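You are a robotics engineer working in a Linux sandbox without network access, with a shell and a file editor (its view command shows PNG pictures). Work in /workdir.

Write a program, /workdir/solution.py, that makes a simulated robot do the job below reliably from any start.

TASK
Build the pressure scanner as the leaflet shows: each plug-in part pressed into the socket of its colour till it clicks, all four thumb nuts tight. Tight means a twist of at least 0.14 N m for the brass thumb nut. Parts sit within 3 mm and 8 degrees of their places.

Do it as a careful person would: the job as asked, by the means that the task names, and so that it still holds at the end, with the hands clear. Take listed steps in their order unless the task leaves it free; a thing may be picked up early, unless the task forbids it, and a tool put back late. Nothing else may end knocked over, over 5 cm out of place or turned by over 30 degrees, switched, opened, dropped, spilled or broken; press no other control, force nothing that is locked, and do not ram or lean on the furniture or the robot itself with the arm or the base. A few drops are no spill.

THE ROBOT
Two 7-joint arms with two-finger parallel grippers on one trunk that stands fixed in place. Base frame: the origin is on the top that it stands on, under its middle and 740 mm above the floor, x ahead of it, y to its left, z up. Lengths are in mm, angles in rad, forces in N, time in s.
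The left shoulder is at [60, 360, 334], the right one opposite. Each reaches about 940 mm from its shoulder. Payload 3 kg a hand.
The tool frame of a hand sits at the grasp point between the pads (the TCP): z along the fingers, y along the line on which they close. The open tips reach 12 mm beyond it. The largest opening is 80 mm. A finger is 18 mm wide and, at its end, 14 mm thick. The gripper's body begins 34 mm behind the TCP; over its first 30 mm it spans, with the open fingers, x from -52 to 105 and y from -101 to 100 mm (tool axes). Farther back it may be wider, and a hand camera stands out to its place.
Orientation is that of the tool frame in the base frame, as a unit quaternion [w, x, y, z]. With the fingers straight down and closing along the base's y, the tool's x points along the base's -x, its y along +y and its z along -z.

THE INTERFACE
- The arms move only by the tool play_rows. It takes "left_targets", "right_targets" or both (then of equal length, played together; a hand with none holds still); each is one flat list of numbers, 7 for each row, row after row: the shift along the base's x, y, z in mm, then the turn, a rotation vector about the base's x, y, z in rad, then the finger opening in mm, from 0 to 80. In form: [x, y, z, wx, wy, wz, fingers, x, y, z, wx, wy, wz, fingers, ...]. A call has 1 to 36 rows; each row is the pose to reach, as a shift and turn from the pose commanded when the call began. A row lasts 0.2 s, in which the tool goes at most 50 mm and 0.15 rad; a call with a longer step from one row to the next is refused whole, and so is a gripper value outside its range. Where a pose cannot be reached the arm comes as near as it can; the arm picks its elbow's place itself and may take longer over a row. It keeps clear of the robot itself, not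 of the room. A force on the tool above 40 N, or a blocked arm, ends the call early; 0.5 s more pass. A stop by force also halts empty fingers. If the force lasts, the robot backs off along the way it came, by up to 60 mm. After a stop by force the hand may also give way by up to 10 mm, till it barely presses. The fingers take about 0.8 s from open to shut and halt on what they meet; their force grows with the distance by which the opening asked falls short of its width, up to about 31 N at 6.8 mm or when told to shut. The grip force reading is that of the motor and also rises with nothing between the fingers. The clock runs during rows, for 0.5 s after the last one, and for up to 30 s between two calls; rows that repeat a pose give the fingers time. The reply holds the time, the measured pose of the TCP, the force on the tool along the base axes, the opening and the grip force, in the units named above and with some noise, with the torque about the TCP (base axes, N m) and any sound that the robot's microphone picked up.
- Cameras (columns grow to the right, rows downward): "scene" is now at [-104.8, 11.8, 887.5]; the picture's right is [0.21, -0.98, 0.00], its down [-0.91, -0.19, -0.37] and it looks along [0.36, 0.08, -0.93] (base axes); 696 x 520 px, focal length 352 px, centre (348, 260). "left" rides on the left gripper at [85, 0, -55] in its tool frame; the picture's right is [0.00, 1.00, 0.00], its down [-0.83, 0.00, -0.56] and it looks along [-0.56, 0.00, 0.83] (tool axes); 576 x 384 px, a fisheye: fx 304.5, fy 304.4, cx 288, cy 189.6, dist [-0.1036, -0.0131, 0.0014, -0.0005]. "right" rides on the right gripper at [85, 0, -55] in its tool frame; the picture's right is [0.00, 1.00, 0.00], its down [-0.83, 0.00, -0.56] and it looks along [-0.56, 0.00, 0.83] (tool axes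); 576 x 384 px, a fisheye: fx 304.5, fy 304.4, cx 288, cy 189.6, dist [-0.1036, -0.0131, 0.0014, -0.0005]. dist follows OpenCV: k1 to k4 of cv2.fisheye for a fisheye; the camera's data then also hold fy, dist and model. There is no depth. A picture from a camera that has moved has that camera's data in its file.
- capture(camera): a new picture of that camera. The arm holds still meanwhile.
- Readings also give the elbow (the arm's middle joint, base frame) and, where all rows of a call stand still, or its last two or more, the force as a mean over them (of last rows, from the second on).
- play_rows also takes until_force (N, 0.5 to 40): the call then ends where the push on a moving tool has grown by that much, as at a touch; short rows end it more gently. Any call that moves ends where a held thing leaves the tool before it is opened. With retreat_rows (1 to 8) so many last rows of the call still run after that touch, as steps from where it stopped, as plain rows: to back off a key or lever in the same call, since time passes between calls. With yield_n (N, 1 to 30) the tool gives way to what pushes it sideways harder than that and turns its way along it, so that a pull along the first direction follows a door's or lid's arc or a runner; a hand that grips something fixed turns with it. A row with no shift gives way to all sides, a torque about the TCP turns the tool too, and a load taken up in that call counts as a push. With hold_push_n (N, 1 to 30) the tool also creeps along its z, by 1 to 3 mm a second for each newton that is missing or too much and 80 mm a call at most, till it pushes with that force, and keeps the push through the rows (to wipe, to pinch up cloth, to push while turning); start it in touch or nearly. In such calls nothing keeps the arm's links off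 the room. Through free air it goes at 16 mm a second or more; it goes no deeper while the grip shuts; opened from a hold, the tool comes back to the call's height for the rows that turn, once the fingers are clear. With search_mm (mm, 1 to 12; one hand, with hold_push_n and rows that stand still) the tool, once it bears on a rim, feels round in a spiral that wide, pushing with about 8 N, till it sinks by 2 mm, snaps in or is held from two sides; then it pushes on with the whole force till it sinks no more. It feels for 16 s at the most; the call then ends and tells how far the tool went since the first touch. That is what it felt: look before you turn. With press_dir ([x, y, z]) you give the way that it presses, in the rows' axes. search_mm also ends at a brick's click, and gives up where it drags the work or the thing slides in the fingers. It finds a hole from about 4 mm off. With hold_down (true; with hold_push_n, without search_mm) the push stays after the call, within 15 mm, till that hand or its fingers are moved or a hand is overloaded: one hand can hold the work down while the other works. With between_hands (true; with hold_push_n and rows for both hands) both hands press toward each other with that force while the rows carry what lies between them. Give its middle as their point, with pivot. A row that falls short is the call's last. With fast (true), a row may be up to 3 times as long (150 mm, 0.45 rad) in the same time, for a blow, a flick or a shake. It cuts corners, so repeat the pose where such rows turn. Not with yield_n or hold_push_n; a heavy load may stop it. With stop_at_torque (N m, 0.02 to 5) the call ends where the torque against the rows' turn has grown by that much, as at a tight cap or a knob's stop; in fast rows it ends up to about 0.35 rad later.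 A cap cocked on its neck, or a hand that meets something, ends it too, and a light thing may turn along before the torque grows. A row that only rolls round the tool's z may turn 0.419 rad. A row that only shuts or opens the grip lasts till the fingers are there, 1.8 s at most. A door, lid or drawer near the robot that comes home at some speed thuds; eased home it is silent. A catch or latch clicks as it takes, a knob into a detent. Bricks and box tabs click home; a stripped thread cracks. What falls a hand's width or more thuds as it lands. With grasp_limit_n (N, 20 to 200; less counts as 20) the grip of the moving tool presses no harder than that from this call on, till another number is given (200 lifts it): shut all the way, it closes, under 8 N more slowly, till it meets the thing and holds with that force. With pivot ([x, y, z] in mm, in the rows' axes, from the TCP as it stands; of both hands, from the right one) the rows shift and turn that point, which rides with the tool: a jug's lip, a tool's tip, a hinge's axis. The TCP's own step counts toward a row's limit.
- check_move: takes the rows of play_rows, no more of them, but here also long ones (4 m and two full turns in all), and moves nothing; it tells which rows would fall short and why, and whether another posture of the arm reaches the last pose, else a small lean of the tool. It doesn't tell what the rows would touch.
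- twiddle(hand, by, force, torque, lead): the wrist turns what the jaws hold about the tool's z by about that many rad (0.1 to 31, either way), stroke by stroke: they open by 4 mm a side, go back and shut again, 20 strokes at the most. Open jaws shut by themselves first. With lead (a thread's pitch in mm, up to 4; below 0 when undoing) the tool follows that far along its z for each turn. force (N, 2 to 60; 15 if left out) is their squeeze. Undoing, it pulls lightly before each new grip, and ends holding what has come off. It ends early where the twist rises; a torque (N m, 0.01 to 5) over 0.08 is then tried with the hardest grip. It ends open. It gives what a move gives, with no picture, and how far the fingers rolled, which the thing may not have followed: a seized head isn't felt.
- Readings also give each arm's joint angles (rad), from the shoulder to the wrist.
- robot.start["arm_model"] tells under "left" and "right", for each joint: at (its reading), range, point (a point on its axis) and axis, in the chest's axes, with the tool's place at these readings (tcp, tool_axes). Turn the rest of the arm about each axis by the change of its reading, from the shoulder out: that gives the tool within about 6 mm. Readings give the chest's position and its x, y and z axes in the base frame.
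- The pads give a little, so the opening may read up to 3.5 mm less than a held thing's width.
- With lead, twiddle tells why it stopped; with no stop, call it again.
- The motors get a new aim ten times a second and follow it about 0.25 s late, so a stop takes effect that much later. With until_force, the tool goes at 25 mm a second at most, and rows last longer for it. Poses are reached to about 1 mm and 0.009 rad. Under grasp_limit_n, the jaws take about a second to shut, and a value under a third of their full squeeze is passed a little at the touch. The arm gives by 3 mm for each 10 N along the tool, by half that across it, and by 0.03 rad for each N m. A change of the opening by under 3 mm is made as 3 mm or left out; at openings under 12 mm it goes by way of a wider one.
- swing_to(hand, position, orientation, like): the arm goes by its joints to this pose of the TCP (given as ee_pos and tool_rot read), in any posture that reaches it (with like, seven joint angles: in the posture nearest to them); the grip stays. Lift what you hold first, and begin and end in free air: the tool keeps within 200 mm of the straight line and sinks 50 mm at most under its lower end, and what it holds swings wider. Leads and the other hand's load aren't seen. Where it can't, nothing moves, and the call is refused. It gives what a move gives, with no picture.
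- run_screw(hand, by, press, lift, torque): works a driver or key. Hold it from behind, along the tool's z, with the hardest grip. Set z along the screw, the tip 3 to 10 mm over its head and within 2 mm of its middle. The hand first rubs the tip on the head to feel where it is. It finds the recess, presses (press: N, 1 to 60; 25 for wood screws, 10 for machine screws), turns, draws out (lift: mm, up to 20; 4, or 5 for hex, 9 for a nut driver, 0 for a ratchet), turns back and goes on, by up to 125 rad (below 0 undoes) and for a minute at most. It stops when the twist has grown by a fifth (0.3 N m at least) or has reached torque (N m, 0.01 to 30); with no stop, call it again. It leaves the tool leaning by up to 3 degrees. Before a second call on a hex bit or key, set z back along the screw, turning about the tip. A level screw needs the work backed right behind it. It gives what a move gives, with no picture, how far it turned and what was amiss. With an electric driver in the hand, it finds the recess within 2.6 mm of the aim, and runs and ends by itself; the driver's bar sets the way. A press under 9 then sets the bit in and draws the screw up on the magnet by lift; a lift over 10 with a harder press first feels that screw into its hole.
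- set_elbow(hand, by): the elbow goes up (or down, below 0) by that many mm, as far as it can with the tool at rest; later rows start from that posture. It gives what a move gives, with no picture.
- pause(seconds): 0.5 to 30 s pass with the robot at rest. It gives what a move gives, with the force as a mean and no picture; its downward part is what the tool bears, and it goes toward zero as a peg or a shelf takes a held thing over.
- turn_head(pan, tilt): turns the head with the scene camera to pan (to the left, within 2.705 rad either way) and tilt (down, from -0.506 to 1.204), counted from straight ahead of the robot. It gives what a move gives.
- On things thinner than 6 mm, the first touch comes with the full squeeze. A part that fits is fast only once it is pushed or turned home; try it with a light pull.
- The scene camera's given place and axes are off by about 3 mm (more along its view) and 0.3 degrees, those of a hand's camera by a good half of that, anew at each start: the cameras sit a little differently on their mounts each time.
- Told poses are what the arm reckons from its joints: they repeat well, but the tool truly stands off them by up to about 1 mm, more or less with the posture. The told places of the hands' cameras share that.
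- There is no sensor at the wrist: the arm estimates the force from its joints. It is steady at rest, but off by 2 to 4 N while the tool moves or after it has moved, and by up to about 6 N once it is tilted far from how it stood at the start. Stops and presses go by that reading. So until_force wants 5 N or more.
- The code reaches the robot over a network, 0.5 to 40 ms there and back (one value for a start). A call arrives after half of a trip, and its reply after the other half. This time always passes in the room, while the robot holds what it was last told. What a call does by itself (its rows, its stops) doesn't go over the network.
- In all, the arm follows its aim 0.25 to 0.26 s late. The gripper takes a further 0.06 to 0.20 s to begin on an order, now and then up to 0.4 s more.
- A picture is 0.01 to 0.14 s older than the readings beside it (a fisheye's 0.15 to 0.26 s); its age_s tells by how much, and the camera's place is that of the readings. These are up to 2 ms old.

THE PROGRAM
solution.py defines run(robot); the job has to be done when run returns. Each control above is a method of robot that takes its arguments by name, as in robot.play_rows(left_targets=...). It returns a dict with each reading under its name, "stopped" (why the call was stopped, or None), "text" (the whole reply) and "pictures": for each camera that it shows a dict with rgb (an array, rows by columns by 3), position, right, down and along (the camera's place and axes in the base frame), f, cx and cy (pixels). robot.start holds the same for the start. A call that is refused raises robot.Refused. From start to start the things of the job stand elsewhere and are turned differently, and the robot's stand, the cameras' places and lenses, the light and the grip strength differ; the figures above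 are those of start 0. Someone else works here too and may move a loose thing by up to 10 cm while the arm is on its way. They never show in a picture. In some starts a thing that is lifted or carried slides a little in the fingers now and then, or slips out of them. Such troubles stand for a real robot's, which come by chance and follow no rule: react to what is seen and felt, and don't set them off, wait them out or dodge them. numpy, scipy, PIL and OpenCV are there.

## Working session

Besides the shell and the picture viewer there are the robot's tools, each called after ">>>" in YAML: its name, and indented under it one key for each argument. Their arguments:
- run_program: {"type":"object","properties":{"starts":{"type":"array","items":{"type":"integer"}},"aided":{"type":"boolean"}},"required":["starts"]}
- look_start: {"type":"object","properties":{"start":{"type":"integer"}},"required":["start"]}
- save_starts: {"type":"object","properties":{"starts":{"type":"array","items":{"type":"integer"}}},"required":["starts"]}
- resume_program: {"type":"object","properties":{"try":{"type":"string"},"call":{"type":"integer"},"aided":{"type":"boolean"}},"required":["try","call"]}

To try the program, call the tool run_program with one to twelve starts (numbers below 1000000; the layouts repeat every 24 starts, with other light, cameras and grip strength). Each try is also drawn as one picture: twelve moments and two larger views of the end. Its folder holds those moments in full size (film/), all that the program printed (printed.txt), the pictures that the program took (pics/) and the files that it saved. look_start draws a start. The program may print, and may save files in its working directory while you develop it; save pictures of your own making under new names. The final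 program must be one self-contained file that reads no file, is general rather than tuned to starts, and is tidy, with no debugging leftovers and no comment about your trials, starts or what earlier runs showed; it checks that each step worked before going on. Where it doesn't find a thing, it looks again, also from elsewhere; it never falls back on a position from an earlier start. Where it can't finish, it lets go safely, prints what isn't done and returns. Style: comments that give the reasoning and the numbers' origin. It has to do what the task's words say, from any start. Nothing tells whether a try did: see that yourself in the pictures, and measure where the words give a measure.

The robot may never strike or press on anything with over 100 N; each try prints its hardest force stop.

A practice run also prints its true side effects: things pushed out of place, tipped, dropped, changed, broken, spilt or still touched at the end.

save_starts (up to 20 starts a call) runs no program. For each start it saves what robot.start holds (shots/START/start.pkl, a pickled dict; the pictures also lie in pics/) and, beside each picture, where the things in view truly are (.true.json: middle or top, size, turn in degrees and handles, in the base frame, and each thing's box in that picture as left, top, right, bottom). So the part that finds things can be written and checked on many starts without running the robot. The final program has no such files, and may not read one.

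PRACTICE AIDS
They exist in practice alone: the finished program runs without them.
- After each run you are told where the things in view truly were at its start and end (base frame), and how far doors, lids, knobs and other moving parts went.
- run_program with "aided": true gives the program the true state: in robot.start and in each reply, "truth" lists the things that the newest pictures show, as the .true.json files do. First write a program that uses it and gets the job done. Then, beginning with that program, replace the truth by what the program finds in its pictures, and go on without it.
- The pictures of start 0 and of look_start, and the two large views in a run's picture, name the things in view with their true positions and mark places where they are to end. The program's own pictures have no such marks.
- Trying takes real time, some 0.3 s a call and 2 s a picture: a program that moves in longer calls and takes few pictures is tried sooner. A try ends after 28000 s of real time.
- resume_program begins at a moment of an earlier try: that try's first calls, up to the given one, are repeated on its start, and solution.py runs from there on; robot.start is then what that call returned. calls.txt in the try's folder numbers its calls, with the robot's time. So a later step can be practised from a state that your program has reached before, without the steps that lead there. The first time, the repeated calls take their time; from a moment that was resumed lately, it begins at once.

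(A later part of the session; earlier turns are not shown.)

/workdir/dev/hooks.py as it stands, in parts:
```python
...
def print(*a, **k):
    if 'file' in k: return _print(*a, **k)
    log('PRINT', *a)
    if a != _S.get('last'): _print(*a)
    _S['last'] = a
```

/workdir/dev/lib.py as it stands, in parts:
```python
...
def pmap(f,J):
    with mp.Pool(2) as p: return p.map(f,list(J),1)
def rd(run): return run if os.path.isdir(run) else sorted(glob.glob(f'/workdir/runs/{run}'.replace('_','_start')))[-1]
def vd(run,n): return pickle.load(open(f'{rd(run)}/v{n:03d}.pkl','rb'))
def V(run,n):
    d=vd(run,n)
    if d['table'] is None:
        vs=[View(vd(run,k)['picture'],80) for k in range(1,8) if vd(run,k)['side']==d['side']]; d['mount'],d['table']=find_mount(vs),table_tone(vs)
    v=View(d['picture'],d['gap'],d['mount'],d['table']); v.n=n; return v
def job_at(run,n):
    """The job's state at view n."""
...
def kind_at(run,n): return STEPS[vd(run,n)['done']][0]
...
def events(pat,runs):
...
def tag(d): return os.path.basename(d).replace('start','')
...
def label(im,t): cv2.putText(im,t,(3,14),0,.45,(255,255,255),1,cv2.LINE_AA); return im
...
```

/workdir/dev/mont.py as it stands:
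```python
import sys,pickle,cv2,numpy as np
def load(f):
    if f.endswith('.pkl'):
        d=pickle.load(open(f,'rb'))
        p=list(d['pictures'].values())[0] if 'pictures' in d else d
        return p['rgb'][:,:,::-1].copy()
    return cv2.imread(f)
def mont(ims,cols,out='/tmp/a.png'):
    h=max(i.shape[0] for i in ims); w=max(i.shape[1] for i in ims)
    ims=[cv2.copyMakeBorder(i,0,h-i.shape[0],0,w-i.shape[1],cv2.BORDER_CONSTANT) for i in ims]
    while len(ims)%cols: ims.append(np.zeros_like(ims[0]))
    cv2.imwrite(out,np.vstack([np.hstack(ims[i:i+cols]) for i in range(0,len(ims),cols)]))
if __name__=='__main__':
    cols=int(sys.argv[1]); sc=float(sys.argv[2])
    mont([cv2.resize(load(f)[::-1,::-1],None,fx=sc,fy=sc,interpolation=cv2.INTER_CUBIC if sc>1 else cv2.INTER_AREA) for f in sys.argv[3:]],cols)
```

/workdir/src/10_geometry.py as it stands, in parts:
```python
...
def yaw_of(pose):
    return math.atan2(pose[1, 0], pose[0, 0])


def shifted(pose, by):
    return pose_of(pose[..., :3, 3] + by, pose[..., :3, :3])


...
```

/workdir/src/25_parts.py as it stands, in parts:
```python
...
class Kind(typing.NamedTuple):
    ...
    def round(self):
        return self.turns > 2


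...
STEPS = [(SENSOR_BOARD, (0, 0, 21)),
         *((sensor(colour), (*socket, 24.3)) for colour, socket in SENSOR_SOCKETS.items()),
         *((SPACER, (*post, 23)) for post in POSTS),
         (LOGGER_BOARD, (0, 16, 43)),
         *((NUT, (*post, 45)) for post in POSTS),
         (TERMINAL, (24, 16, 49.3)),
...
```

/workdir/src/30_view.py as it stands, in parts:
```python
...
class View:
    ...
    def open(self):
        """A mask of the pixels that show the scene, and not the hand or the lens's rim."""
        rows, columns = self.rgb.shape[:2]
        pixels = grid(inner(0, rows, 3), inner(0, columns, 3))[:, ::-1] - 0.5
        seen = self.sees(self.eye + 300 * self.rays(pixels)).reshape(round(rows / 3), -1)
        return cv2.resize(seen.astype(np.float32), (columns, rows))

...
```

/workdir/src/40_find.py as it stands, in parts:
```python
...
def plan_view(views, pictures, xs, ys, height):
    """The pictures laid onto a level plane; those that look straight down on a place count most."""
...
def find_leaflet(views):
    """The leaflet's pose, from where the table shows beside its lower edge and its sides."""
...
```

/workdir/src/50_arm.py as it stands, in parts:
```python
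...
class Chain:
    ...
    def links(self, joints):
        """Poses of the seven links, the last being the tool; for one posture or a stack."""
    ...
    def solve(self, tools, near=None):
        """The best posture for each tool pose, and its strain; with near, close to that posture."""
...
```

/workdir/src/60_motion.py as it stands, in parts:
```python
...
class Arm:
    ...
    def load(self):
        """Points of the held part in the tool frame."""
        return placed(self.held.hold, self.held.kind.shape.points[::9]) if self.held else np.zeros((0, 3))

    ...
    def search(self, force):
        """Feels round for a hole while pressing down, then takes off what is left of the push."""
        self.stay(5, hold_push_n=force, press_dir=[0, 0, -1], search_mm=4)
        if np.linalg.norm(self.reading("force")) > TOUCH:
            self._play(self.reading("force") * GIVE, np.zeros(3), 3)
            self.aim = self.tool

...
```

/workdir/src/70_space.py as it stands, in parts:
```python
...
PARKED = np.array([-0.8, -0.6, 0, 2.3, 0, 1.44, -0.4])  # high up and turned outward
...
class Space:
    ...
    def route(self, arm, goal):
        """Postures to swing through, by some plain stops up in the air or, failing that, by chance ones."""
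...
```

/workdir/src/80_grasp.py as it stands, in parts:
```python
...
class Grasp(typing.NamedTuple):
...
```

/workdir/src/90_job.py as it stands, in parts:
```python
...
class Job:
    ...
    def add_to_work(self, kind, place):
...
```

>>> run_program:
  starts: [9,10,15,22,12,16]
  aided: true

```text
start 9: the program ran to its end; ended at 2437 s after 1143 calls; force stops 0; side effects: none; picture: runs/038_start9/film.png
truly, at the start (base frame, mm): scanner base middle [291.0, 15.0, 28.0], turned 93.0 degrees; sensor board middle [140.0, 153.0, 15.0], turned -112.0 degrees; logger board middle [423.0, 307.0, 6.0], turned 127.0 degrees; steel spacer middle [139.0, -224.0, 10.0], turned -22.0 degrees; steel spacer middle [337.0, -365.0, 10.0], turned -113.0 degrees; steel spacer middle [432.0, -162.0, 10.0], turned 102.0 degrees; steel spacer middle [431.0, -266.0, 10.0], turned -164.0 degrees; red pressure sensor middle [183.0, -59.0, 12.0], turned 7.0 degrees; yellow pressure sensor middle [116.0, -16.0, 12.0], turned -80.0 degrees; blue pressure sensor middle [370.0, -310.0, 12.0], turned 178.0 degrees; controller module middle [407.0, -89.0, 8.0], turned -9.0 degrees; terminal block middle [400.0, -200.0, 10.0], turned 46.0 degrees; brass thumb nut middle [96.0, -200.0, 6.0], turned 84.0 degrees; brass thumb nut middle [114.0, -162.0, 6.0], turned 13.0 degrees; brass thumb nut middle [414.0, -43.0, 6.0], turned -157.0 degrees; brass thumb nut middle [461.0, -335.0, 6.0], turned 147.0 degrees
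truly, at the end (base frame, mm): scanner base middle [291.0, 15.0, 28.0], turned 93.0 degrees; sensor board middle [291.0, 16.0, 29.0], turned 94.0 degrees; logger board middle [423.0, 307.0, 6.0], turned 127.0 degrees; steel spacer middle [254.0, -49.0, 33.0], turned -78.0 degrees; steel spacer middle [246.0, 75.0, 33.0], turned 145.0 degrees; steel spacer middle [295.0, 77.0, 33.0], turned -48.0 degrees; red pressure sensor middle [326.0, -30.0, 37.0], turned 94.0 degrees; yellow pressure sensor middle [324.0, 2.0, 37.0], turned -86.0 degrees; blue pressure sensor middle [321.0, 34.0, 37.0], turned -86.0 degrees; white pressure sensor middle [319.0, 66.0, 37.0], turned -86.0 degrees; controller module middle [407.0, -89.0, 8.0], turned -9.0 degrees; terminal block middle [400.0, -200.0, 10.0], turned 46.0 degrees; brass thumb nut middle [96.0, -200.0, 6.0], turned 84.0 degrees; brass thumb nut middle [114.0, -162.0, 6.0], turned 13.0 degrees; brass thumb nut middle [414.0, -43.0, 6.0], turned -157.0 degrees; brass thumb nut middle [461.0, -335.0, 6.0], turned 147.0 degrees
Trying again: the white sensor is no longer where it was.
Trying again: the yellow sensor has shifted in the fingers.
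Trying again: the arm was stopped on its way.
Trying again: there is no room for the hand.
Trying again: there is no free way for the arm.
Stopped, as there were too many setbacks. Not done: spacer, logger board, thumb nut, thumb nut, thumb nut, thumb nut, terminal block, controller.

start 10: the program ran to its end; ended at 1502 s after 851 calls; force stops 0; side effects: none; picture: runs/038_start10/film.png
truly, at the start (base frame, mm): scanner base middle [314.0, -175.0, 28.0], turned 59.0 degrees; sensor board middle [197.0, 11.0, 19.0], turned -24.0 degrees; logger board middle [495.0, 80.0, 6.0], turned 36.0 degrees; steel spacer middle [439.0, -266.0, 10.0], turned 129.0 degrees; steel spacer middle [375.0, 9.0, 10.0], turned -138.0 degrees; steel spacer middle [139.0, -153.0, 10.0], turned -167.0 degrees; steel spacer middle [403.0, -381.0, 10.0], turned 168.0 degrees; red pressure sensor middle [399.0, -531.0, 12.0], turned 84.0 degrees; yellow pressure sensor middle [311.0, -401.0, 12.0], turned 77.0 degrees; blue pressure sensor middle [294.0, -543.0, 12.0], turned 55.0 degrees; white pressure sensor middle [342.0, -532.0, 12.0], turned 78.0 degrees; controller module middle [28.0, -230.0, 8.0], turned -153.0 degrees; terminal block middle [210.0, -557.0, 10.0], turned -52.0 degrees; brass thumb nut middle [288.0, 172.0, 6.0], turned -10.0 degrees; brass thumb nut middle [290.0, -54.0, 6.0], turned -23.0 degrees; brass thumb nut middle [179.0, -217.0, 6.0], turned 148.0 degrees
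truly, at the end (base frame, mm): scanner base middle [315.0, -171.0, 28.0], turned 57.0 degrees; sensor board middle [316.0, -171.0, 28.0], turned 57.0 degrees; logger board middle [302.0, -163.0, 49.0], turned 57.0 degrees; steel spacer middle [288.0, -227.0, 33.0], turned -173.0 degrees; steel spacer middle [248.0, -201.0, 33.0], turned 102.0 degrees; red pressure sensor middle [316.0, -229.0, 37.0], turned 57.0 degrees; yellow pressure sensor middle [334.0, -202.0, 37.0], turned 57.0 degrees; blue pressure sensor middle [351.0, -175.0, 37.0], turned 57.0 degrees; white pressure sensor middle [369.0, -149.0, 37.0], turned -123.0 degrees; controller module middle [293.0, -176.0, 58.0], turned 57.0 degrees; terminal block middle [315.0, -142.0, 60.0], turned 57.0 degrees; brass thumb nut middle [287.0, -228.0, 51.0], turned -132.0 degrees; brass thumb nut middle [316.0, -98.0, 51.0], turned -54.0 degrees; brass thumb nut middle [247.0, -201.0, 51.0], turned 125.0 degrees; brass thumb nut middle [356.0, -124.0, 51.0], turned 85.0 degrees
Trying again: there is no room for the hand.
The pressure scanner is built.

start 15: the program ran to its end; ended at 543 s after 243 calls; force stops 0; side effects: none; picture: runs/038_start15/film.png
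truly, at the start (base frame, mm): scanner base middle [250.0, -30.0, 28.0], turned -90.0 degrees; sensor board middle [94.0, 174.0, 14.0], turned -96.0 degrees; logger board middle [241.0, 300.0, 6.0], turned 173.0 degrees; steel spacer middle [392.0, 11.0, 10.0], turned -22.0 degrees; steel spacer middle [376.0, -179.0, 10.0], turned 49.0 degrees; steel spacer middle [109.0, -81.0, 10.0], turned -37.0 degrees; steel spacer middle [131.0, 45.0, 10.0], turned 143.0 degrees; red pressure sensor middle [-30.0, -204.0, 12.0], turned 76.0 degrees; yellow pressure sensor middle [135.0, -123.0, 12.0], turned 34.0 degrees; blue pressure sensor middle [356.0, -66.0, 12.0], turned 64.0 degrees; white pressure sensor middle [412.0, -357.0, 12.0], turned 78.0 degrees; controller module middle [163.0, -68.0, 8.0], turned 110.0 degrees; terminal block middle [177.0, -153.0, 10.0], turned 139.0 degrees; brass thumb nut middle [44.0, 214.0, 6.0], turned 138.0 degrees; brass thumb nut middle [395.0, -128.0, 6.0], turned 160.0 degrees; brass thumb nut middle [288.0, 98.0, 6.0], turned 143.0 degrees
truly, at the end (base frame, mm): scanner base middle [250.0, -30.0, 28.0], turned -90.0 degrees; sensor board middle [250.0, -29.0, 29.0], turned -91.0 degrees; logger board middle [241.0, 300.0, 6.0], turned 173.0 degrees; steel spacer middle [392.0, 11.0, 10.0], turned -22.0 degrees; steel spacer middle [376.0, -179.0, 10.0], turned 49.0 degrees; steel spacer middle [109.0, -81.0, 10.0], turned -37.0 degrees; steel spacer middle [131.0, 45.0, 10.0], turned 143.0 degrees; yellow pressure sensor middle [218.0, -13.0, 37.0], turned 89.0 degrees; blue pressure sensor middle [218.0, -45.0, 37.0], turned 89.0 degrees; white pressure sensor middle [217.0, -77.0, 37.0], turned 90.0 degrees; controller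 module middle [163.0, -68.0, 8.0], turned 110.0 degrees; terminal block middle [177.0, -153.0, 10.0], turned 139.0 degrees; brass thumb nut middle [44.0, 214.0, 6.0], turned 138.0 degrees; brass thumb nut middle [395.0, -128.0, 6.0], turned 160.0 degrees; brass thumb nut middle [288.0, 98.0, 6.0], turned 143.0 degrees; brass thumb nut middle [20.0, 129.0, 6.0], turned -3.0 degrees
Trying again: there is no free way for the arm.
Trying again: the arm was stopped on its way.
Trying again: there is no room for the hand.
Stopped, as there were too many setbacks. Not done: red sensor, spacer, spacer, spacer, spacer, logger board, thumb nut, thumb nut, thumb nut, thumb nut, terminal block, controller.

start 22: the program ran to its end; ended at 448 s after 264 calls; force stops 1, the hardest at 40 N; side effects: none; picture: runs/038_start22/film.png
truly, at the start (base frame, mm): scanner base middle [266.0, 104.0, 28.0], turned -83.0 degrees; sensor board middle [256.0, 316.0, 22.0], turned -42.0 degrees; logger board middle [70.0, 205.0, 6.0], turned -119.0 degrees; steel spacer middle [167.0, 128.0, 10.0], turned 140.0 degrees; steel spacer middle [88.0, 78.0, 10.0], turned 23.0 degrees; steel spacer middle [183.0, 161.0, 10.0], turned -9.0 degrees; steel spacer middle [369.0, -53.0, 10.0], turned -44.0 degrees; red pressure sensor middle [269.0, -186.0, 9.0], turned -52.0 degrees; yellow pressure sensor middle [143.0, 43.0, 12.0], turned -10.0 degrees; blue pressure sensor middle [261.0, -167.0, 11.0], turned -161.0 degrees; white pressure sensor middle [126.0, -72.0, 12.0], turned -12.0 degrees; controller module middle [308.0, -55.0, 11.0], turned 55.0 degrees; terminal block middle [70.0, -216.0, 10.0], turned 77.0 degrees; brass thumb nut middle [130.0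, 96.0, 6.0], turned -57.0 degrees; brass thumb nut middle [383.0, 134.0, 6.0], turned -43.0 degrees; brass thumb nut middle [69.0, 38.0, 6.0], turned 96.0 degrees
truly, at the end (base frame, mm): scanner base middle [266.0, 104.0, 28.0], turned -83.0 degrees; sensor board middle [267.0, 105.0, 29.0], turned -83.0 degrees; logger board middle [70.0, 205.0, 6.0], turned -119.0 degrees; steel spacer middle [167.0, 128.0, 10.0], turned 140.0 degrees; steel spacer middle [88.0, 78.0, 10.0], turned 23.0 degrees; steel spacer middle [183.0, 161.0, 10.0], turned -9.0 degrees; steel spacer middle [369.0, -53.0, 10.0], turned -44.0 degrees; red pressure sensor middle [425.0, -199.0, 9.0], turned 170.0 degrees; yellow pressure sensor middle [233.0, 117.0, 37.0], turned -83.0 degrees; blue pressure sensor middle [237.0, 85.0, 37.0], turned -83.0 degrees; white pressure sensor middle [241.0, 54.0, 37.0], turned 97.0 degrees; controller module middle [308.0, -55.0, 11.0], turned 55.0 degrees; terminal block middle [70.0, -216.0, 10.0], turned 77.0 degrees; brass thumb nut middle [130.0, 96.0, 6.0], turned -57.0 degrees; brass thumb nut middle [383.0, 134.0, 6.0], turned -43.0 degrees; brass thumb nut middle [69.0, 38.0, 6.0], turned 96.0 degrees
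Trying again: there is no room for the hand.
Stopped, as there were too many setbacks. Not done: red sensor, spacer, spacer, spacer, spacer, logger board, thumb nut, thumb nut, thumb nut, thumb nut, terminal block, controller.

start 12: the program ran to its end; ended at 1238 s after 735 calls; force stops 1, the hardest at 40 N; side effects: none; picture: runs/038_start12/film.png
truly, at the start (base frame, mm): scanner base middle [312.0, 76.0, 28.0], turned 93.0 degrees; sensor board middle [219.0, 323.0, 22.0], turned 51.0 degrees; logger board middle [130.0, 129.0, 6.0], turned -128.0 degrees; steel spacer middle [280.0, -265.0, 10.0], turned 165.0 degrees; steel spacer middle [261.0, -346.0, 10.0], turned 90.0 degrees; steel spacer middle [97.0, -175.0, 10.0], turned -166.0 degrees; steel spacer middle [413.0, 150.0, 10.0], turned 13.0 degrees; red pressure sensor middle [307.0, -57.0, 12.0], turned 4.0 degrees; yellow pressure sensor middle [159.0, -43.0, 12.0], turned 147.0 degrees; blue pressure sensor middle [113.0, 16.0, 12.0], turned -132.0 degrees; white pressure sensor middle [534.0, -150.0, 12.0], turned 35.0 degrees; controller module middle [409.0, -224.0, 8.0], turned 25.0 degrees; terminal block middle [290.0, -309.0, 10.0], turned -15.0 degrees; brass thumb nut middle [116.0, -58.0, 6.0], turned -66.0 degrees; brass thumb nut middle [397.0, 14.0, 6.0], turned -64.0 degrees; brass thumb nut middle [199.0, 2.0, 6.0], turned -171.0 degrees
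truly, at the end (base frame, mm): scanner base middle [314.0, 72.0, 28.0], turned 94.0 degrees; sensor board middle [315.0, 72.0, 28.0], turned 94.0 degrees; logger board middle [299.0, 71.0, 49.0], turned 94.0 degrees; steel spacer middle [278.0, 7.0, 33.0], turned 4.0 degrees; steel spacer middle [327.0, 11.0, 33.0], turned -65.0 degrees; red pressure sensor middle [350.0, 26.0, 37.0], turned -87.0 degrees; yellow pressure sensor middle [348.0, 58.0, 37.0], turned -86.0 degrees; blue pressure sensor middle [346.0, 90.0, 37.0], turned -86.0 degrees; white pressure sensor middle [344.0, 122.0, 37.0], turned 94.0 degrees; controller module middle [300.0, 55.0, 58.0], turned -87.0 degrees; terminal block middle [297.0, 95.0, 60.0], turned -87.0 degrees; brass thumb nut middle [326.0, 11.0, 51.0], turned -101.0 degrees; brass thumb nut middle [278.0, 8.0, 51.0], turned -87.0 degrees; brass thumb nut middle [318.0, 135.0, 51.0], turned 109.0 degrees; brass thumb nut middle [270.0, 131.0, 51.0], turned -155.0 degrees
Trying again: something lies where the sensor board was to be laid.
Trying again: the sensor board has shifted in the fingers.
Trying again: the controller did not go home.
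The pressure scanner is built.

start 16: the program ran to its end; ended at 1473 s after 854 calls; force stops 2, the hardest at 40 N; side effects: none; picture: runs/038_start16/film.png
truly, at the start (base frame, mm): scanner base middle [279.0, -44.0, 28.0], turned 125.0 degrees; logger board middle [415.0, 198.0, 16.0], turned -133.0 degrees; steel spacer middle [401.0, 48.0, 10.0], turned 32.0 degrees; steel spacer middle [395.0, -3.0, 10.0], turned 47.0 degrees; steel spacer middle [161.0, -230.0, 10.0], turned 79.0 degrees; steel spacer middle [418.0, -419.0, 10.0], turned 103.0 degrees; red pressure sensor middle [422.0, -127.0, 12.0], turned -135.0 degrees; yellow pressure sensor middle [397.0, -309.0, 12.0], turned -11.0 degrees; blue pressure sensor middle [126.0, -93.0, 12.0], turned 155.0 degrees; white pressure sensor middle [419.0, -375.0, 12.0], turned -77.0 degrees; controller module middle [-3.0, -194.0, 8.0], turned -44.0 degrees; terminal block middle [242.0, -181.0, 10.0], turned -40.0 degrees; brass thumb nut middle [382.0, -212.0, 6.0], turned -76.0 degrees; brass thumb nut middle [422.0, -246.0, 6.0], turned -68.0 degrees; leaflet middle [568.0, -173.0, 133.0], turned -88.0 degrees
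truly, at the end (base frame, mm): scanner base middle [282.0, -40.0, 28.0], turned 123.0 degrees; sensor board middle [283.0, -41.0, 28.0], turned 123.0 degrees; logger board middle [269.0, -49.0, 49.0], turned 123.0 degrees; steel spacer middle [282.0, -114.0, 33.0], turned -7.0 degrees; steel spacer middle [323.0, -88.0, 33.0], turned 14.0 degrees; steel spacer middle [214.0, -10.0, 33.0], turned -172.0 degrees; red pressure sensor middle [336.0, -63.0, 37.0], turned 123.0 degrees; yellow pressure sensor middle [318.0, -37.0, 37.0], turned -56.0 degrees; blue pressure sensor middle [301.0, -10.0, 37.0], turned 123.0 degrees; white pressure sensor middle [284.0, 17.0, 37.0], turned -57.0 degrees; controller module middle [278.0, -62.0, 58.0], turned -57.0 degrees; terminal block middle [256.0, -29.0, 60.0], turned -57.0 degrees; brass thumb nut middle [255.0, 16.0, 51.0], turned 42.0 degrees; brass thumb nut middle [322.0, -88.0, 51.0], turned -50.0 degrees; brass thumb nut middle [282.0, -114.0, 51.0], turned -131.0 degrees; brass thumb nut middle [215.0, -10.0, 51.0], turned -174.0 degrees
Trying again: the sensor board has shifted in the fingers.
Trying again: the logger board slipped out of the fingers.
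Trying again: the logger board did not go home.
Trying again: the thumb nut slipped out of the fingers.
Trying again: the arm was stopped on its way.
The pressure scanner is built.
```

```bash
cd /workdir; for s in 9 15 22; do echo == $s; dev/lg 038_$s -g '!!|GRASP|DONE|40 N' | tail -42 | sed 's/^c[0-9]* !! call Refused it found.*/REF/' | uniq -c | cut -c5-150; done
```

```text
== 9
  1 c25 GRASP right cost 0.0 square True lay 0.00 open 41.0 [142.4 151.4 24. ] yaw -22 tilt 171.0 room [18.8]
  1 c43 DONE sensor board
  1 c48 GRASP left cost 9.8 square False lay 0.65 open 29.650975023827538 [81.8 -27.8 18.3] yaw 175 tilt 142.8 room [13.8]
  1 c52 !! pick Setback the white sensor is no longer where it was
  1 c57 GRASP right cost 9.8 square False lay 0.65 open 29.65112892765861 [81.9 -27.7 18.3] yaw 174 tilt 142.7 room [14.1]
  1 c61 !! pick Setback the white sensor is no longer where it was
  1 c66 GRASP right cost 6.9 square False lay 0.45 open 26.0 [78.7 -27.2 18.9] yaw -171 tilt 154.2 room [4.6]
  1 c87 GRASP right cost 0.0 square True lay 0.00 open 26.0 [449.6 -410.7 19.5] yaw -60 tilt 180.0 room [47.6]
  1 c106 DONE white sensor
  1 c115 GRASP left cost 0.0 square True lay 0.00 open 26.0 [371.1 -308.7 19.5] yaw -1 tilt 180.0 room [46.2]
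  1 c134 DONE blue sensor
  1 c138 GRASP left cost 6.8 square False lay -0.40 open 26.0 [120.1 -14.4 19. ] yaw 9 tilt 157.1 room [36.1]
  1 c149 !! see_hold Setback the yellow sensor has shifted in the fingers
  1 c152 !! see_hold Setback the yellow sensor has shifted in the fingers
  1 c164 GRASP left cost 0.0 square True lay 0.00 open 26.0 [542.7 340.3 19.5] yaw 59 tilt 180.0 room [96.3]
  1 c184 DONE yellow sensor
  1 c191 GRASP left cost 0.0 square True lay 0.00 open 26.0 [184.5 -57.6 19.5] yaw 7 tilt 180.0 room [45.3]
  1 c211 DONE red sensor
  1 c215 GRASP left cost 0.0 square True lay 0.00 open 20.0 [338.9 -363.2 18. ] yaw 60 tilt 180.0 room [31.3]
  1 c234 DONE spacer
  1 c238 GRASP right cost 0.0 square True lay 0.00 open 20.0 [433.4 -159.9 18. ] yaw 165 tilt 180.0 room [40.]
  1 c258 DONE spacer
  1 c262 GRASP right cost 0.0 square True lay 0.00 open 20.0 [431.8 -265.6 18. ] yaw -135 tilt 180.0 room [50.1]
  1 c279 DONE spacer
  1 c285 GRASP left cost 6.8 square False lay -0.40 open 20.0 [141.2 -221. 17.5] yaw 60 tilt 157.1 room [15.6]
  1 c307 GRASP left cost 0.0 square True lay 0.00 open 20.0 [540.3 308.8 18. ] yaw 90 tilt 180.0 room [94.3]
  1 c317 !! line_up Setback the arm was stopped on its way
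  1 c375 !! install Setback there is no room for the hand
  1 c537 !! install Setback there is no free way for the arm
  1 c599 !! install Setback there is no free way for the arm
  1 c635 !! install Setback there is no free way for the arm
  1 c677 !! install Setback there is no free way for the arm
  1 c713 !! install Setback there is no free way for the arm
  1 c795 !! install Setback there is no free way for the arm
  1 c839 !! install Setback there is no free way for the arm
  1 REF
  1 c924 !! install Setback there is no free way for the arm
  1 c1056 !! install Setback there is no free way for the arm
  1 c1141 !! install Setback there is no free way for the arm
== 15
  1 c26 GRASP right cost 0.0 square True lay 0.00 open 19.0 [99.4 173.4 21.5] yaw -96 tilt 173.2 room [18.6]
  1 c44 DONE sensor board
  1 c52 GRASP left cost 3.0 square True lay 0.00 open 26.0 [412.8 -352.3 25.5] yaw 77 tilt 180.0 room [55.6]
  1 c71 DONE white sensor
  1 c76 GRASP left cost 0.0 square True lay 0.00 open 26.0 [355.8 -64.8 19.5] yaw 64 tilt 180.0 room [84.5]
  1 c94 DONE blue sensor
  1 c99 GRASP left cost 0.6 square True lay 0.00 open 23.0 [135. -120.2 19.5] yaw 34 tilt 180.0 room [16.8]
  1 c118 DONE yellow sensor
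  1 c128 !! install Setback there is no free way for the arm
  1 c137 !! install Setback there is no free way for the arm
  1 c147 GRASP right cost 10.2 square False lay 0.86 open 29.65095764458287 [-27.7 -198.4 17.4] yaw -119 tilt 130.7 room [15.2]
  1 REF
  1 c173 GRASP right cost 0.0 square True lay 0.00 open 26.0 [420.2 -528.7 19.5] yaw 121 tilt 180.0 room [47.8]
  1 c183 !! line_up Setback the arm was stopped on its way
  1 c187 GRASP right cost 0.0 square True lay 0.00 open 26.0 [451. -458.2 19.5] yaw 141 tilt 180.0 room [44.3]
  1 c197 !! line_up Setback the arm was stopped on its way
  1 c207 !! install Setback there is no room for the hand
  1 c212 !! install Setback there is no room for the hand
  1 c217 !! install Setback there is no room for the hand
  1 c222 !! install Setback there is no room for the hand
  1 c227 !! install Setback there is no room for the hand
  1 c232 !! install Setback there is no room for the hand
  1 c237 !! install Setback there is no room for the hand
  1 c242 !! install Setback there is no room for the hand
== 22
  1 c26 GRASP right cost 0.0 square True lay 0.00 open 19.0 [259.2 320.4 29.9] yaw -42 tilt 179.8 room [18.2]
  1 c46 DONE sensor board
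  1 c60 GRASP left cost 0.0 square True lay 0.00 open 26.0 [125.3 -71.6 19.5] yaw -11 tilt 180.0 room [24.3]
  1 c78 DONE white sensor
  1 c86 GRASP left cost 10.5 square False lay -0.36 open 23.0 [261.3 -170.3 27. ] yaw 110 tilt 154.2 room [26.1]
  1 c107 GRASP right cost 0.0 square True lay 0.00 open 26.0 [387.6 -227.3 19.5] yaw -150 tilt 180.0 room [39.8]
  1 c128 DONE blue sensor
  1 c136 GRASP right cost 0.0 square True lay 0.00 open 26.0 [143.4 43.9 19.5] yaw -10 tilt 180.0 room [29.1]
  1 c150 . play_ r [233.5 117.9 42.2] F [1.4 0.2 0.1] gap 17.2 {'until_force': 28} STOP the force on the tool passed its limit at 40 N (the readin
  1 c154 DONE yellow sensor
  1 c163 GRASP left cost 11.9 square False lay 0.86 open 30.813887038238484 [272.4 -185.1 22.4] yaw 10 tilt 147.9 room [49.9]
  1 c183 GRASP left cost 12.0 square False lay -0.00 open 26.0 [448. -270.2 14.9] yaw 90 tilt 180.0 room [67.3]
  1 c209 !! install Setback there is no room for the hand
  1 c214 !! install Setback there is no room for the hand
  1 c219 !! install Setback there is no room for the hand
  1 c224 !! install Setback there is no room for the hand
  1 c229 !! install Setback there is no room for the hand
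  1 c234 !! install Setback there is no room for the hand
  1 c239 !! install Setback there is no room for the hand
  1 c244 !! install Setback there is no room for the hand
  1 c249 !! install Setback there is no room for the hand
  1 c254 !! install Setback there is no room for the hand
  1 c259 !! install Setback there is no room for the hand
  1 c264 !! install Setback there is no room for the hand
```

```bash
cd /workdir; dev/lg 038_9 312 322 -a | cut -c1-160; echo; dev/lg 038_15 180 208 -a | cut -c1-160; echo;  dev/lg 038_22 158 210 | cut -c1-160; dev/lg 038_22 199 210 -a | cut -c1-160
```

```text
c312 . play_ l [540.4 309. 18.1] F [0.1 0.2 1.5] gap 19.8 uf
c313 . play_ l [540.4 309. 18.1] F [0.1 0.2 1.4] gap 10.6
c314 view 85 left [543.3 393.4 74.5]
c314 grip 10.6 38.3 f0.66 e0.66 c1.00 [-0.4 0.1 0. ]
c315 . play_ l [539.7 309.1 68.3] F [-0.3 -0.5 -0.5] gap 10.6
c316 . swing l [439.3 309.6 127.9] F [-0.9 -0.5 1.1] gap 10.6
c317 . swing l [442.7 273.5 124.9] F [-0.9 -0.5 -1. ] gap 0.0 STOP stopped (left hand): the held thing left the tool HEARD thud
c317 !! line_up Setback the arm was stopped on its way
c317 PRINT Trying again: the arm was stopped on its way.
c317 STEP 8 spacer (-62, -8, 23)
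c318 . swing l [479.9 258.1 106.6] F [-2. 0.8 -1.8] gap 0.0
c319 view 86 left [447.1 274.1 200.3]
c320 . swing l [439.8 280.6 96.3] F [-1. -0.4 -0.3] gap 0.0
c321 view 87 left [410.3 359.3 153. ]
c321 fit spacer [86, 87] q0.00 e0.12 c-0.58 [438.4 279.6 -0. ] yaw -0 tilt 0.0 ERR [143.4 202.6 -23. ] tilt 0
c322 . swing l [389.6 154.8 96.2] F [0.1 -0.6 0.4] gap 0.0

c180 view 46 right [377.2 -456.7 75. ]
c180 grip 17.2 33.5 f0.49 e0.56 c0.75 [1. -0.2 0. ]
c181 . play_ r [420.4 -529.2 69.6] F [0.2 1.7 -0.1] gap 17.2
c182 . swing r [420.4 -529.9 129.3] F [1. 1.2 0.3] gap 17.2
c183 . swing r [452.5 -437.6 122.8] F [0.6 2.1 0.9] gap 0.0 STOP stopped (right hand): the held thing left the tool HEARD thud
c183 !! line_up Setback the arm was stopped on its way
c183 PRINT Trying again: the arm was stopped on its way.
c183 STEP 4 red sensor (-48, -32, 24.3)
c184 . swing r [468. -474.5 106.5] F [-0.6 1. 0.4] gap 0.0
c185 view 47 right [453.7 -437.9 200.9]
c186 . swing r [441.7 -457.8 96.8] F [-0.9 1.3 1.3] gap 0.0
c187 view 48 right [356.6 -457.9 151.8]
c187 fit red sensor [47, 48] q0.44 e0.64 c0.69 [451. -458.2 0. ] yaw 141 tilt 0.0 ERR [1. -0.2 0.3] tilt 0
c187 GRASP right cost 0.0 square True lay 0.00 open 26.0 [451. -458.2 19.5] yaw 141 tilt 180.0 room [44.3]
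c188 . play_ r [441.8 -457.7 96.2] F [-0.4 0.9 0.3] gap 26.0
c189 . swing r [451.3 -458.6 69.7] F [1. 1.6 1.2] gap 26.0
c190 view 49 right [386.4 -404.1 125.6]
c190 hover f0.49 e0.57 c0.71 [-0.5 0.5 0. ] ERR [0.4 0.4 0.2] tilt 0
c191 . play_ r [450.4 -457.7 48. ] F [1.3 2.1 -0.5] gap 26.0
c192 . play_ r [450.5 -457.5 19.5] F [-0.4 1.3 1.3] gap 26.0 uf
c193 . play_ r [450.5 -457.5 19.4] F [-0.2 1.1 1.2] gap 17.2
c194 view 50 right [385.4 -403.5 75.2]
c194 grip 17.2 33.3 f0.46 e0.52 c0.76 [0.6 -0. 0. ]
c195 . play_ r [450.3 -457.9 69. ] F [1.1 1.1 -0.5] gap 17.2
c196 . swing r [515.3 -470.6 222.7] F [-0.8 1.6 -0.8] gap 17.2
c197 . swing r [522.5 -438.7 223.2] F [0.1 0.7 -0.2] gap 0.0 STOP stopped (right hand): the held thing left the tool HEARD thud
c197 !! line_up Setback the arm was stopped on its way
c197 PRINT Trying again: the arm was stopped on its way.
c197 STEP 4 red sensor (-48, -32, 24.3)
c198 . swing r [507.3 -475.3 106.8] F [0.8 1.5 2.6] gap 0.0
c199 view 51 right [523.2 -439.2 201. ]
c200 . swing r [406.7 -475.3 276.5] F [1.6 0.2 1. ] gap 0.0
c201 . swing r [428.3 20.2 403.1] F [-0.9 -0.6 1.1] gap 0.0
c202 . swing r [113.1 179.4 147.5] F [1.4 1.4 1.3] gap 0.0
c203 . swing r [112.6 179.4 87.9] F [-0.8 0.9 0.7] gap 0.0
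c204 view 52 right [106.5 185.8 189.4]
c205 . swing r [113. 180. 257.4] F [0.8 1.8 1.5] gap 0.0
c206 . swing r [243.3 -551.4 316.7] F [1.8 1.1 1.7] gap 0.0
c207 view 53 right [206.3 -540.1 410.9]
c207 !! install Setback there is no room for the hand
c207 PRINT Trying again: there is no room for the hand.
c207 STEP 4 red sensor (-48, -32, 24.3)
c208 . swing l [90.8 165.5 87.3] F [-1.2 0.5 -2.9] gap 22.1

c163 fit red sensor [44, 45] q0.33 e0.57 c0.57 [258.6 -194. 8.9] yaw 128 tilt 90.0 ERR [-0.8 -0.4 -0.1] tilt 90
c163 GRASP left cost 11.9 square False lay 0.86 open 30.813887038238484 [272.4 -185.1 22.4] yaw 10 tilt 147.9 room [49.9]
c166 hover f0.39 e0.50 c0.56 [0.8 1. -0.3] ERR [0.2 0.3 -0.1] tilt 90
c170 grip 20.2 27.8 f0.20 e0.41 c-0.01 [-1. -0.6 0.6]
c174 hold f0.47 e0.55 c0.71 [-0.2 0.1 -0. ] 0 | slid f0.49 e0.57 c0.70 [0.2 0.1 -0.4] 1 TRUE [2.7 -0.5 -0.1] tilt 29
c176 . play_ l [438.7 -284.1 19.9] F [0. 0.2 2.6] gap 20.2 uf STOP touch
c183 fit red sensor [49, 50] q0.41 e0.59 c0.69 [447.9 -283.7 8.9] yaw 173 tilt 90.0 ERR [-2. -0.5 -0.1] tilt 90
c183 GRASP left cost 12.0 square False lay -0.00 open 26.0 [448. -270.2 14.9] yaw 90 tilt 180.0 room [67.3]
c186 hover f0.47 e0.53 c0.75 [-0.1 0.1 0.2] ERR [-2.1 -0.4 -0.1] tilt 90
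c190 grip 17.4 28.0 f0.33 e0.45 c0.44 [0.4 -0.2 0. ]
c193 hold f0.32 e0.55 c0.17 [-1. 0.2 -0. ] 0 | slid f0.28 e0.49 c0.15 [-0.1 0. -0.8] -0 TRUE [1.7 -0.2 -1.1] tilt 90
c195 . play_ l [371.9 -206.9 15.5] F [0.8 0.6 2.3] gap 17.4 uf STOP touch
c203 fit red sensor [54, 55] q0.00 e0.16 c-0.45 [361. -201.8 8.9] yaw -121 tilt 90.0 ERR [-53.4 -8.9 -0.1] tilt 90
c209 !! install Setback there is no room for the hand
c209 STEP 4 red sensor (-48, -32, 24.3)
c199 . swing l [343. -177.8 160.3] F [-0.3 0.7 2.2] gap 30.4
c200 . swing l [343.5 -177.8 100.8] F [1.3 1.4 -0.2] gap 30.4
c201 view 54 left [370.1 -205.5 195.3]
c202 . swing l [373.3 -211.4 90.1] F [-0.8 1.9 1.6] gap 30.4
c203 view 55 left [433.6 -272.1 146.3]
c203 fit red sensor [54, 55] q0.00 e0.16 c-0.45 [361. -201.8 8.9] yaw -121 tilt 90.0 ERR [-53.4 -8.9 -0.1] tilt 90
c204 . swing l [257. 300.8 266. ] F [-2. 2.3 3.8] gap 30.4
c205 . swing l [257.2 300.2 95.2] F [-4. 1. 1.] gap 30.4
c206 view 56 left [246.5 303.7 197.6]
c207 . swing l [317.3 625.1 467.2] F [0.7 1.7 0.3] gap 30.4
c208 . swing r [243.4 -552.3 316.5] F [3.4 -0.6 0.1] gap 22.2
c209 view 57 right [203.8 -539.9 409.4]
c209 !! install Setback there is no room for the hand
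c209 PRINT Trying again: there is no room for the hand.
c209 STEP 4 red sensor (-48, -32, 24.3)
c210 . swing l [261.9 324.5 96.3] F [-3.9 1.4 1.4] gap 30.4
```

```bash
cd /workdir; ls runs/038_start9 | grep -v pkl; ls runs/038_start9/film; python3 - <<'E'
import cv2,glob,numpy as np
ims=[]
for s in (9,15,22):
    im=cv2.imread(f'runs/038_start{s}/film.png'); print(im.shape)
E
```

```text
calls.txt
film
film.png
log.txt
pics
printed.txt
solution.py
00_0s.png
01_54s.png
02_124s.png
03_201s.png
04_317s.png
05_498s.png
06_760s.png
07_946s.png
08_1169s.png
09_1540s.png
10_2021s.png
11_2437s.png
(1000, 1280, 3)
(1000, 1280, 3)
(1000, 1280, 3)
```

```bash
cd /workdir; cat > /tmp/t.py <<'E'
exec(open('/workdir/dev/lib.py').read())
ims=[cv2.imread(f'runs/038_start{s}/film.png')[520:] for s in (9,15)]
cv2.imwrite('/tmp/a.png',np.vstack(ims))
for run,name,lo in (('038_9','spacer',86),('038_15','red',51),('038_22','red',52)):
    seen=set()
    for f in sorted(glob.glob(rd(run)+'/v*.pkl'))[lo-1:]:
        for t in pickle.load(open(f,'rb'))['truth']:
            if name in t['name'] and tuple(t['centre']) not in seen: seen.add(tuple(t['centre'])); print(run,f[-8:],t['centre'],t['tilt'])
E
python3 /tmp/t.py
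```

```text
038_9 v086.pkl [608.0, 669.0, 6.0] 90
038_9 v086.pkl [254.0, -49.0, 33.0] 0
038_9 v086.pkl [246.0, 75.0, 33.0] 0
038_9 v086.pkl [295.0, 77.0, 33.0] 0
038_15 v051.pkl [680.0, -382.0, 9.0] 90
038_22 v052.pkl [448.0, -271.0, 9.0] 90
038_22 v053.pkl [371.0, -207.0, 59.0] 90
038_22 v054.pkl [371.0, -207.0, 9.0] 90
038_22 v055.pkl [425.0, -199.0, 9.0] 90
```

View /tmp/a.png

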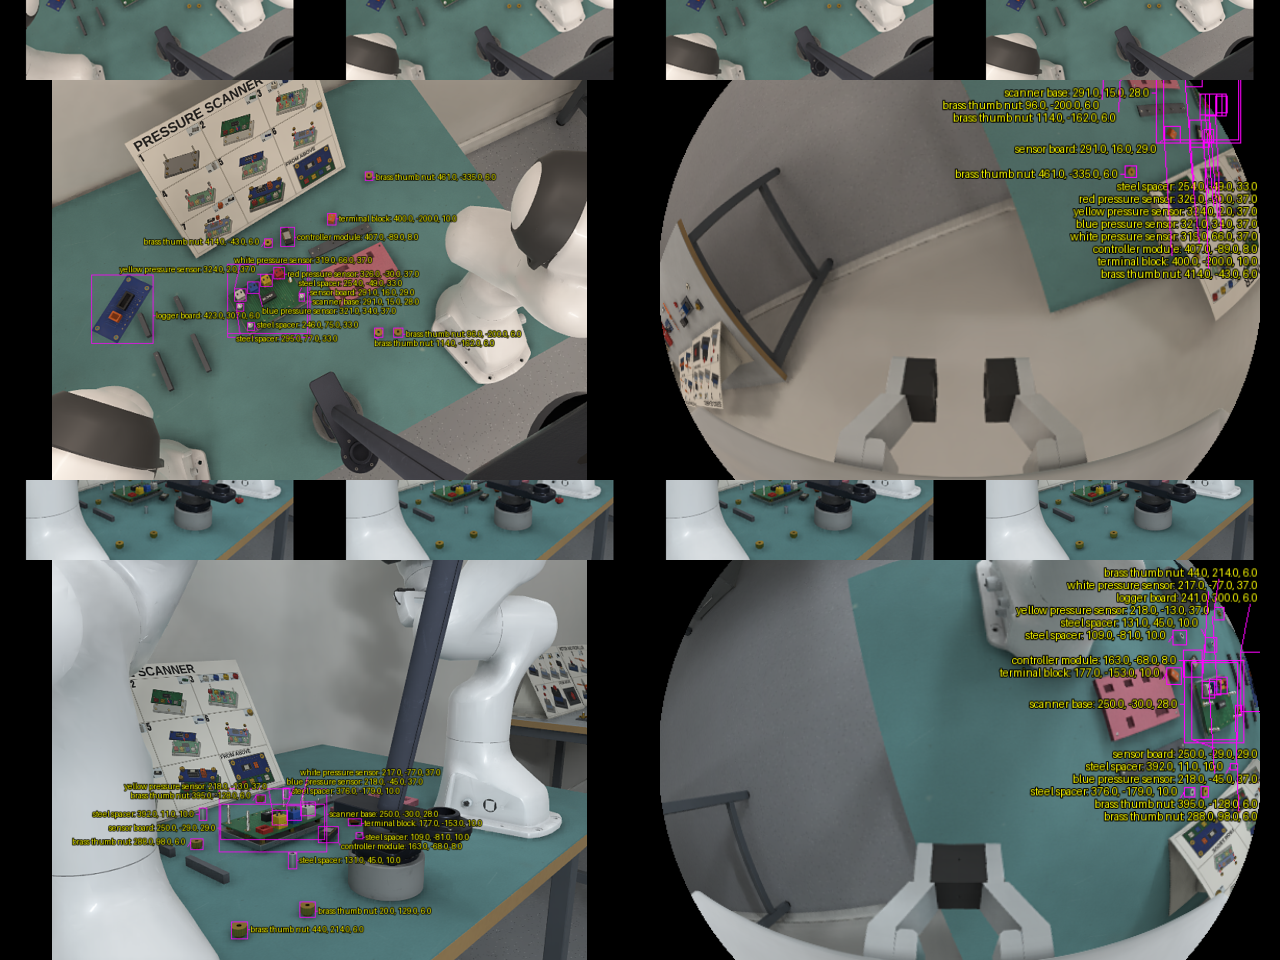

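```bash
cd /workdir; cat > dev/t_drop.py <<'E'
exec(open('/workdir/dev/lib.py').read())
for d,n,l in events(r'left the tool',sys.argv[1:]):
    if 'Setback' in l or 'PRINT' in l: continue
    p=np.array([float(x) for x in re.search(r'\[([^\]]*)\]',l).group(1).split()])
    try: k=kind_at(d,n)
    except: continue
    key=k.name.split()[0] if k.name!='sensor board' else k.name
    before=[t['centre'] for m in range(1,n+1) for t in vd(d,m)['truth'] or [] if key in t['name']]
    new=[]
    for m in range(n+1,n+4):
        try: new+=[t for t in vd(d,m)['truth'] or [] if key in t['name'] and all(np.linalg.norm(np.subtract(t['centre'],b))>3 for b in before)]
        except: pass
    print(tag(d),l.split()[1],l.split()[3],k.name,p.round(),new and (new[0]['centre'],new[0]['tilt'],'dist',round(np.linalg.norm((new[0]['centre']-p)[:2]))))
E
python3 dev/t_drop.py 02[5-9] 03[0-58]; ls runs | grep -c '^0\(2[5-9]\|3[0-58]\)'; for s in 0 9 15; do grep -ho '"name": "[^"]*"' shots/$s/pics/*.true.json | sort | uniq | tr '\n' ' ' | sed 's/"name": //g'; echo; done
```

```text
49
"blue pressure sensor" "brass thumb nut" "controller module" "logger board" "red pressure sensor" "scanner base" "sensor board" "steel spacer" "terminal block" "white pressure sensor" "yellow pressure sensor" 
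"blue pressure sensor" "brass thumb nut" "controller module" "logger board" "red pressure sensor" "scanner base" "sensor board" "steel spacer" "terminal block" "yellow pressure sensor" 
"blue pressure sensor" "brass thumb nut" "controller module" "logger board" "red pressure sensor" "scanner base" "sensor board" "steel spacer" "terminal block" "white pressure sensor" "yellow pressure sensor" Traceback (most recent call last):
  File "/workdir/dev/t_drop.py", line 2, in <module>
    for d,n,l in events(r'left the tool',sys.argv[1:]):
                 ~~~~~~^^^^^^^^^^^^^^^^^^^^^^^^^^^^^^^
  File "<string>", line 95, in events
FileNotFoundError: [Errno 2] No such file or directory: '/workdir/runs/032_start0/log.txt'
```

```bash
cd /workdir; python3 dev/t_drop.py 02[5-9] 03[01458]; dev/lg 03[1458] -g 'slipped out' | grep -v PRINT
```

```text
028_5 c654 swing controller [ 434. -533.  130.] ([428.0, -545.0, 8.0], 0, 'dist', 13)
035_3 c285 play_ logger board [418. 216.  73.] ([423.0, 204.0, 15.0], 14, 'dist', 12)
035_3 c621 swing thumb nut [ 386. -484.   69.] ([355.0, -459.0, 6.0], 180, 'dist', 40)
038_15 c183 swing red sensor [ 452. -438.  123.] ([450.0, -458.0, 12.0], 0, 'dist', 21)
038_15 c197 swing red sensor [ 522. -439.  223.] ([680.0, -382.0, 9.0], 90, 'dist', 167)
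038_16 c286 play_ logger board [421. 204.  74.] ([412.0, 200.0, 16.0], 8, 'dist', 9)
038_16 c533 play_ thumb nut [170. 200.  66.] ([213.0, 154.0, 8.0], 90, 'dist', 63)
038_9 c317 swing spacer [443. 274. 125.] ([608.0, 669.0, 6.0], 90, 'dist', 429)
3:c285 !! pick Setback the logger board slipped out of the fingers
16:c286 !! pick Setback the logger board slipped out of the fingers
16:c533 !! pick Setback the thumb nut slipped out of the fingers
```

```bash
cd /workdir; cat > /tmp/t.py <<'E'
exec(open('/workdir/dev/lib.py').read())
def job(run):
    views=[V(run,k) for k in range(1,8)]; L=find_leaflet(views)
    xs, ys = np.arange(-200, 900, 4), np.arange(-1000, 1100, 4)
    im=np.dstack([plan_view(views,[v.rgb[...,k] for v in views],xs,ys,0) for k in (2,1,0)]).astype(np.uint8).copy()
    r=int(L[0,3]+210+200)//4; cv2.line(im,(0,r),(600,r),(255,0,255))
    b=vd(run,9)['things']['base']; c=int(b[1,3]+450+1000)//4; cv2.line(im,(c,100),(c,300),(255,0,255))
    return label(np.ascontiguousarray(im[::-1,::-1]),f'{run} {L[:2,3].round()} {np.degrees(yaw_of(L)):.0f}')
mont(pmap(job,['038_9','038_10','038_12','038_16','038_22','035_3','034_11','034_18','034_7']),3)
E
python3 /tmp/t.py
```

```text
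(no output)
```

View /tmp/a.png

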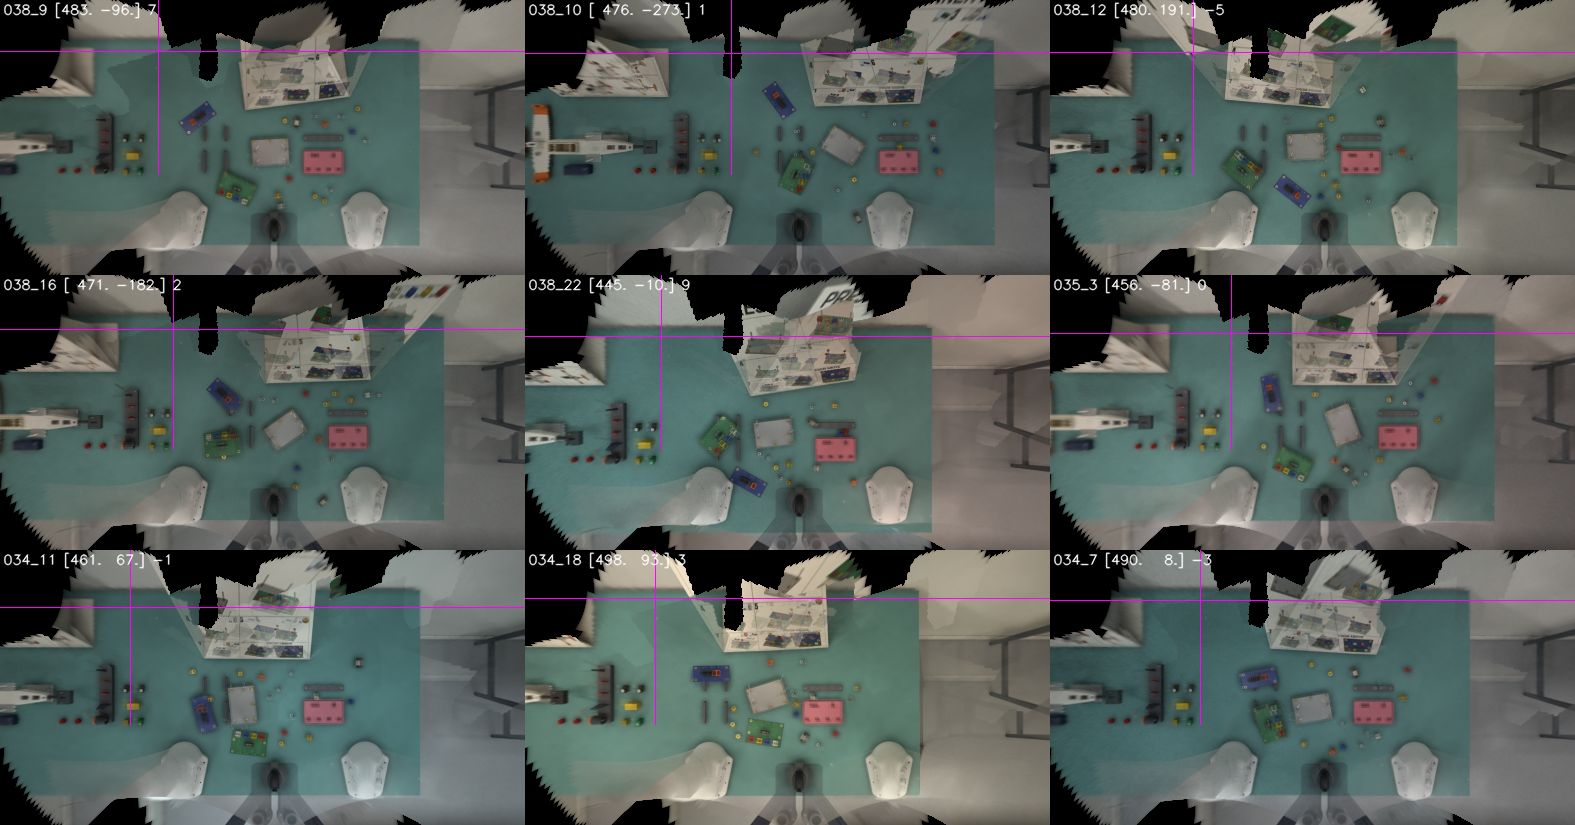

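```bash
cd /workdir; cat > dev/t_carry.py <<'E'
exec(open('/workdir/dev/lib.py').read())
def job(run):
    E=[e for e in events(r' c\d+ +(grip|hold) ',[run.split('_')[0]]) if e[0]==rd(run)]; out=[]; j=None
    for a,b in zip(E,E[1:]):
        if ' grip ' in a[2] and ' hold ' in b[2] and b[1]==a[1]+1:
            da,db=vd(run,a[1]),vd(run,b[1])
            if j is None: j=job_at(run,a[1])
            while len(STEPS)-len(j.to_do)<da['done']: j.add_to_work(*j.to_do.pop(0))
            th=dict(j.space.things)
            j.space.things={k:(th[k][0],db['things'][k] if k!='room' else th[k][1]) for k in th if k in db['things']}
            st=j.link.readings; side=da['side']; arm=[x for x in j.space.arms if x.side==side][0]
            for s in ('left','right'): st[s+'_joint angles']=PARKED
            q=da['joints'][side]; q=arm.chain.solve(shifted(arm.chain.links(q)[-1],50*Z)[None],q)[0][0]
            st[side+'_joint angles']=q; st[side+'_finger_gap']=da['gap']; k=j.to_do[0][0]
            arm.held=Grasp(k,db['hold'],0,0,0,0,0); t=time.time()
            try: w=[q,*j.space.route(arm,db['joints'][side])]
            except Setback: print('fail'); continue
            finally: j.space.things=th; arm.held=None
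            P=np.vstack([arm.chain.links(np.linspace(x,y,int(np.abs(x-y).max()/.05)+2))[:,-1,:3,3] for x,y in zip(w,w[1:])])
            out.append((P[:,2].max(),P[:,2].mean(),len(P)*.05,len(w)-1,time.time()-t))
    return out
R=np.vstack(pmap(job,['038_9','038_10','038_12','038_16','038_15','034_18']))
print(len(R)); print(np.percentile(R,[10,50,75,90,100],0).T)
E
python3 dev/t_carry.py
```

```text
97
[[ 86.47 128.15 147.7  238.15 405.38]
 [ 76.56 103.84 110.12 157.59 226.88]
 [  0.6    1.1    1.95   2.6    5.2 ]
 [  1.     2.     2.     2.     5.  ]
 [  0.06   0.11   0.21   0.92  44.67]]
```

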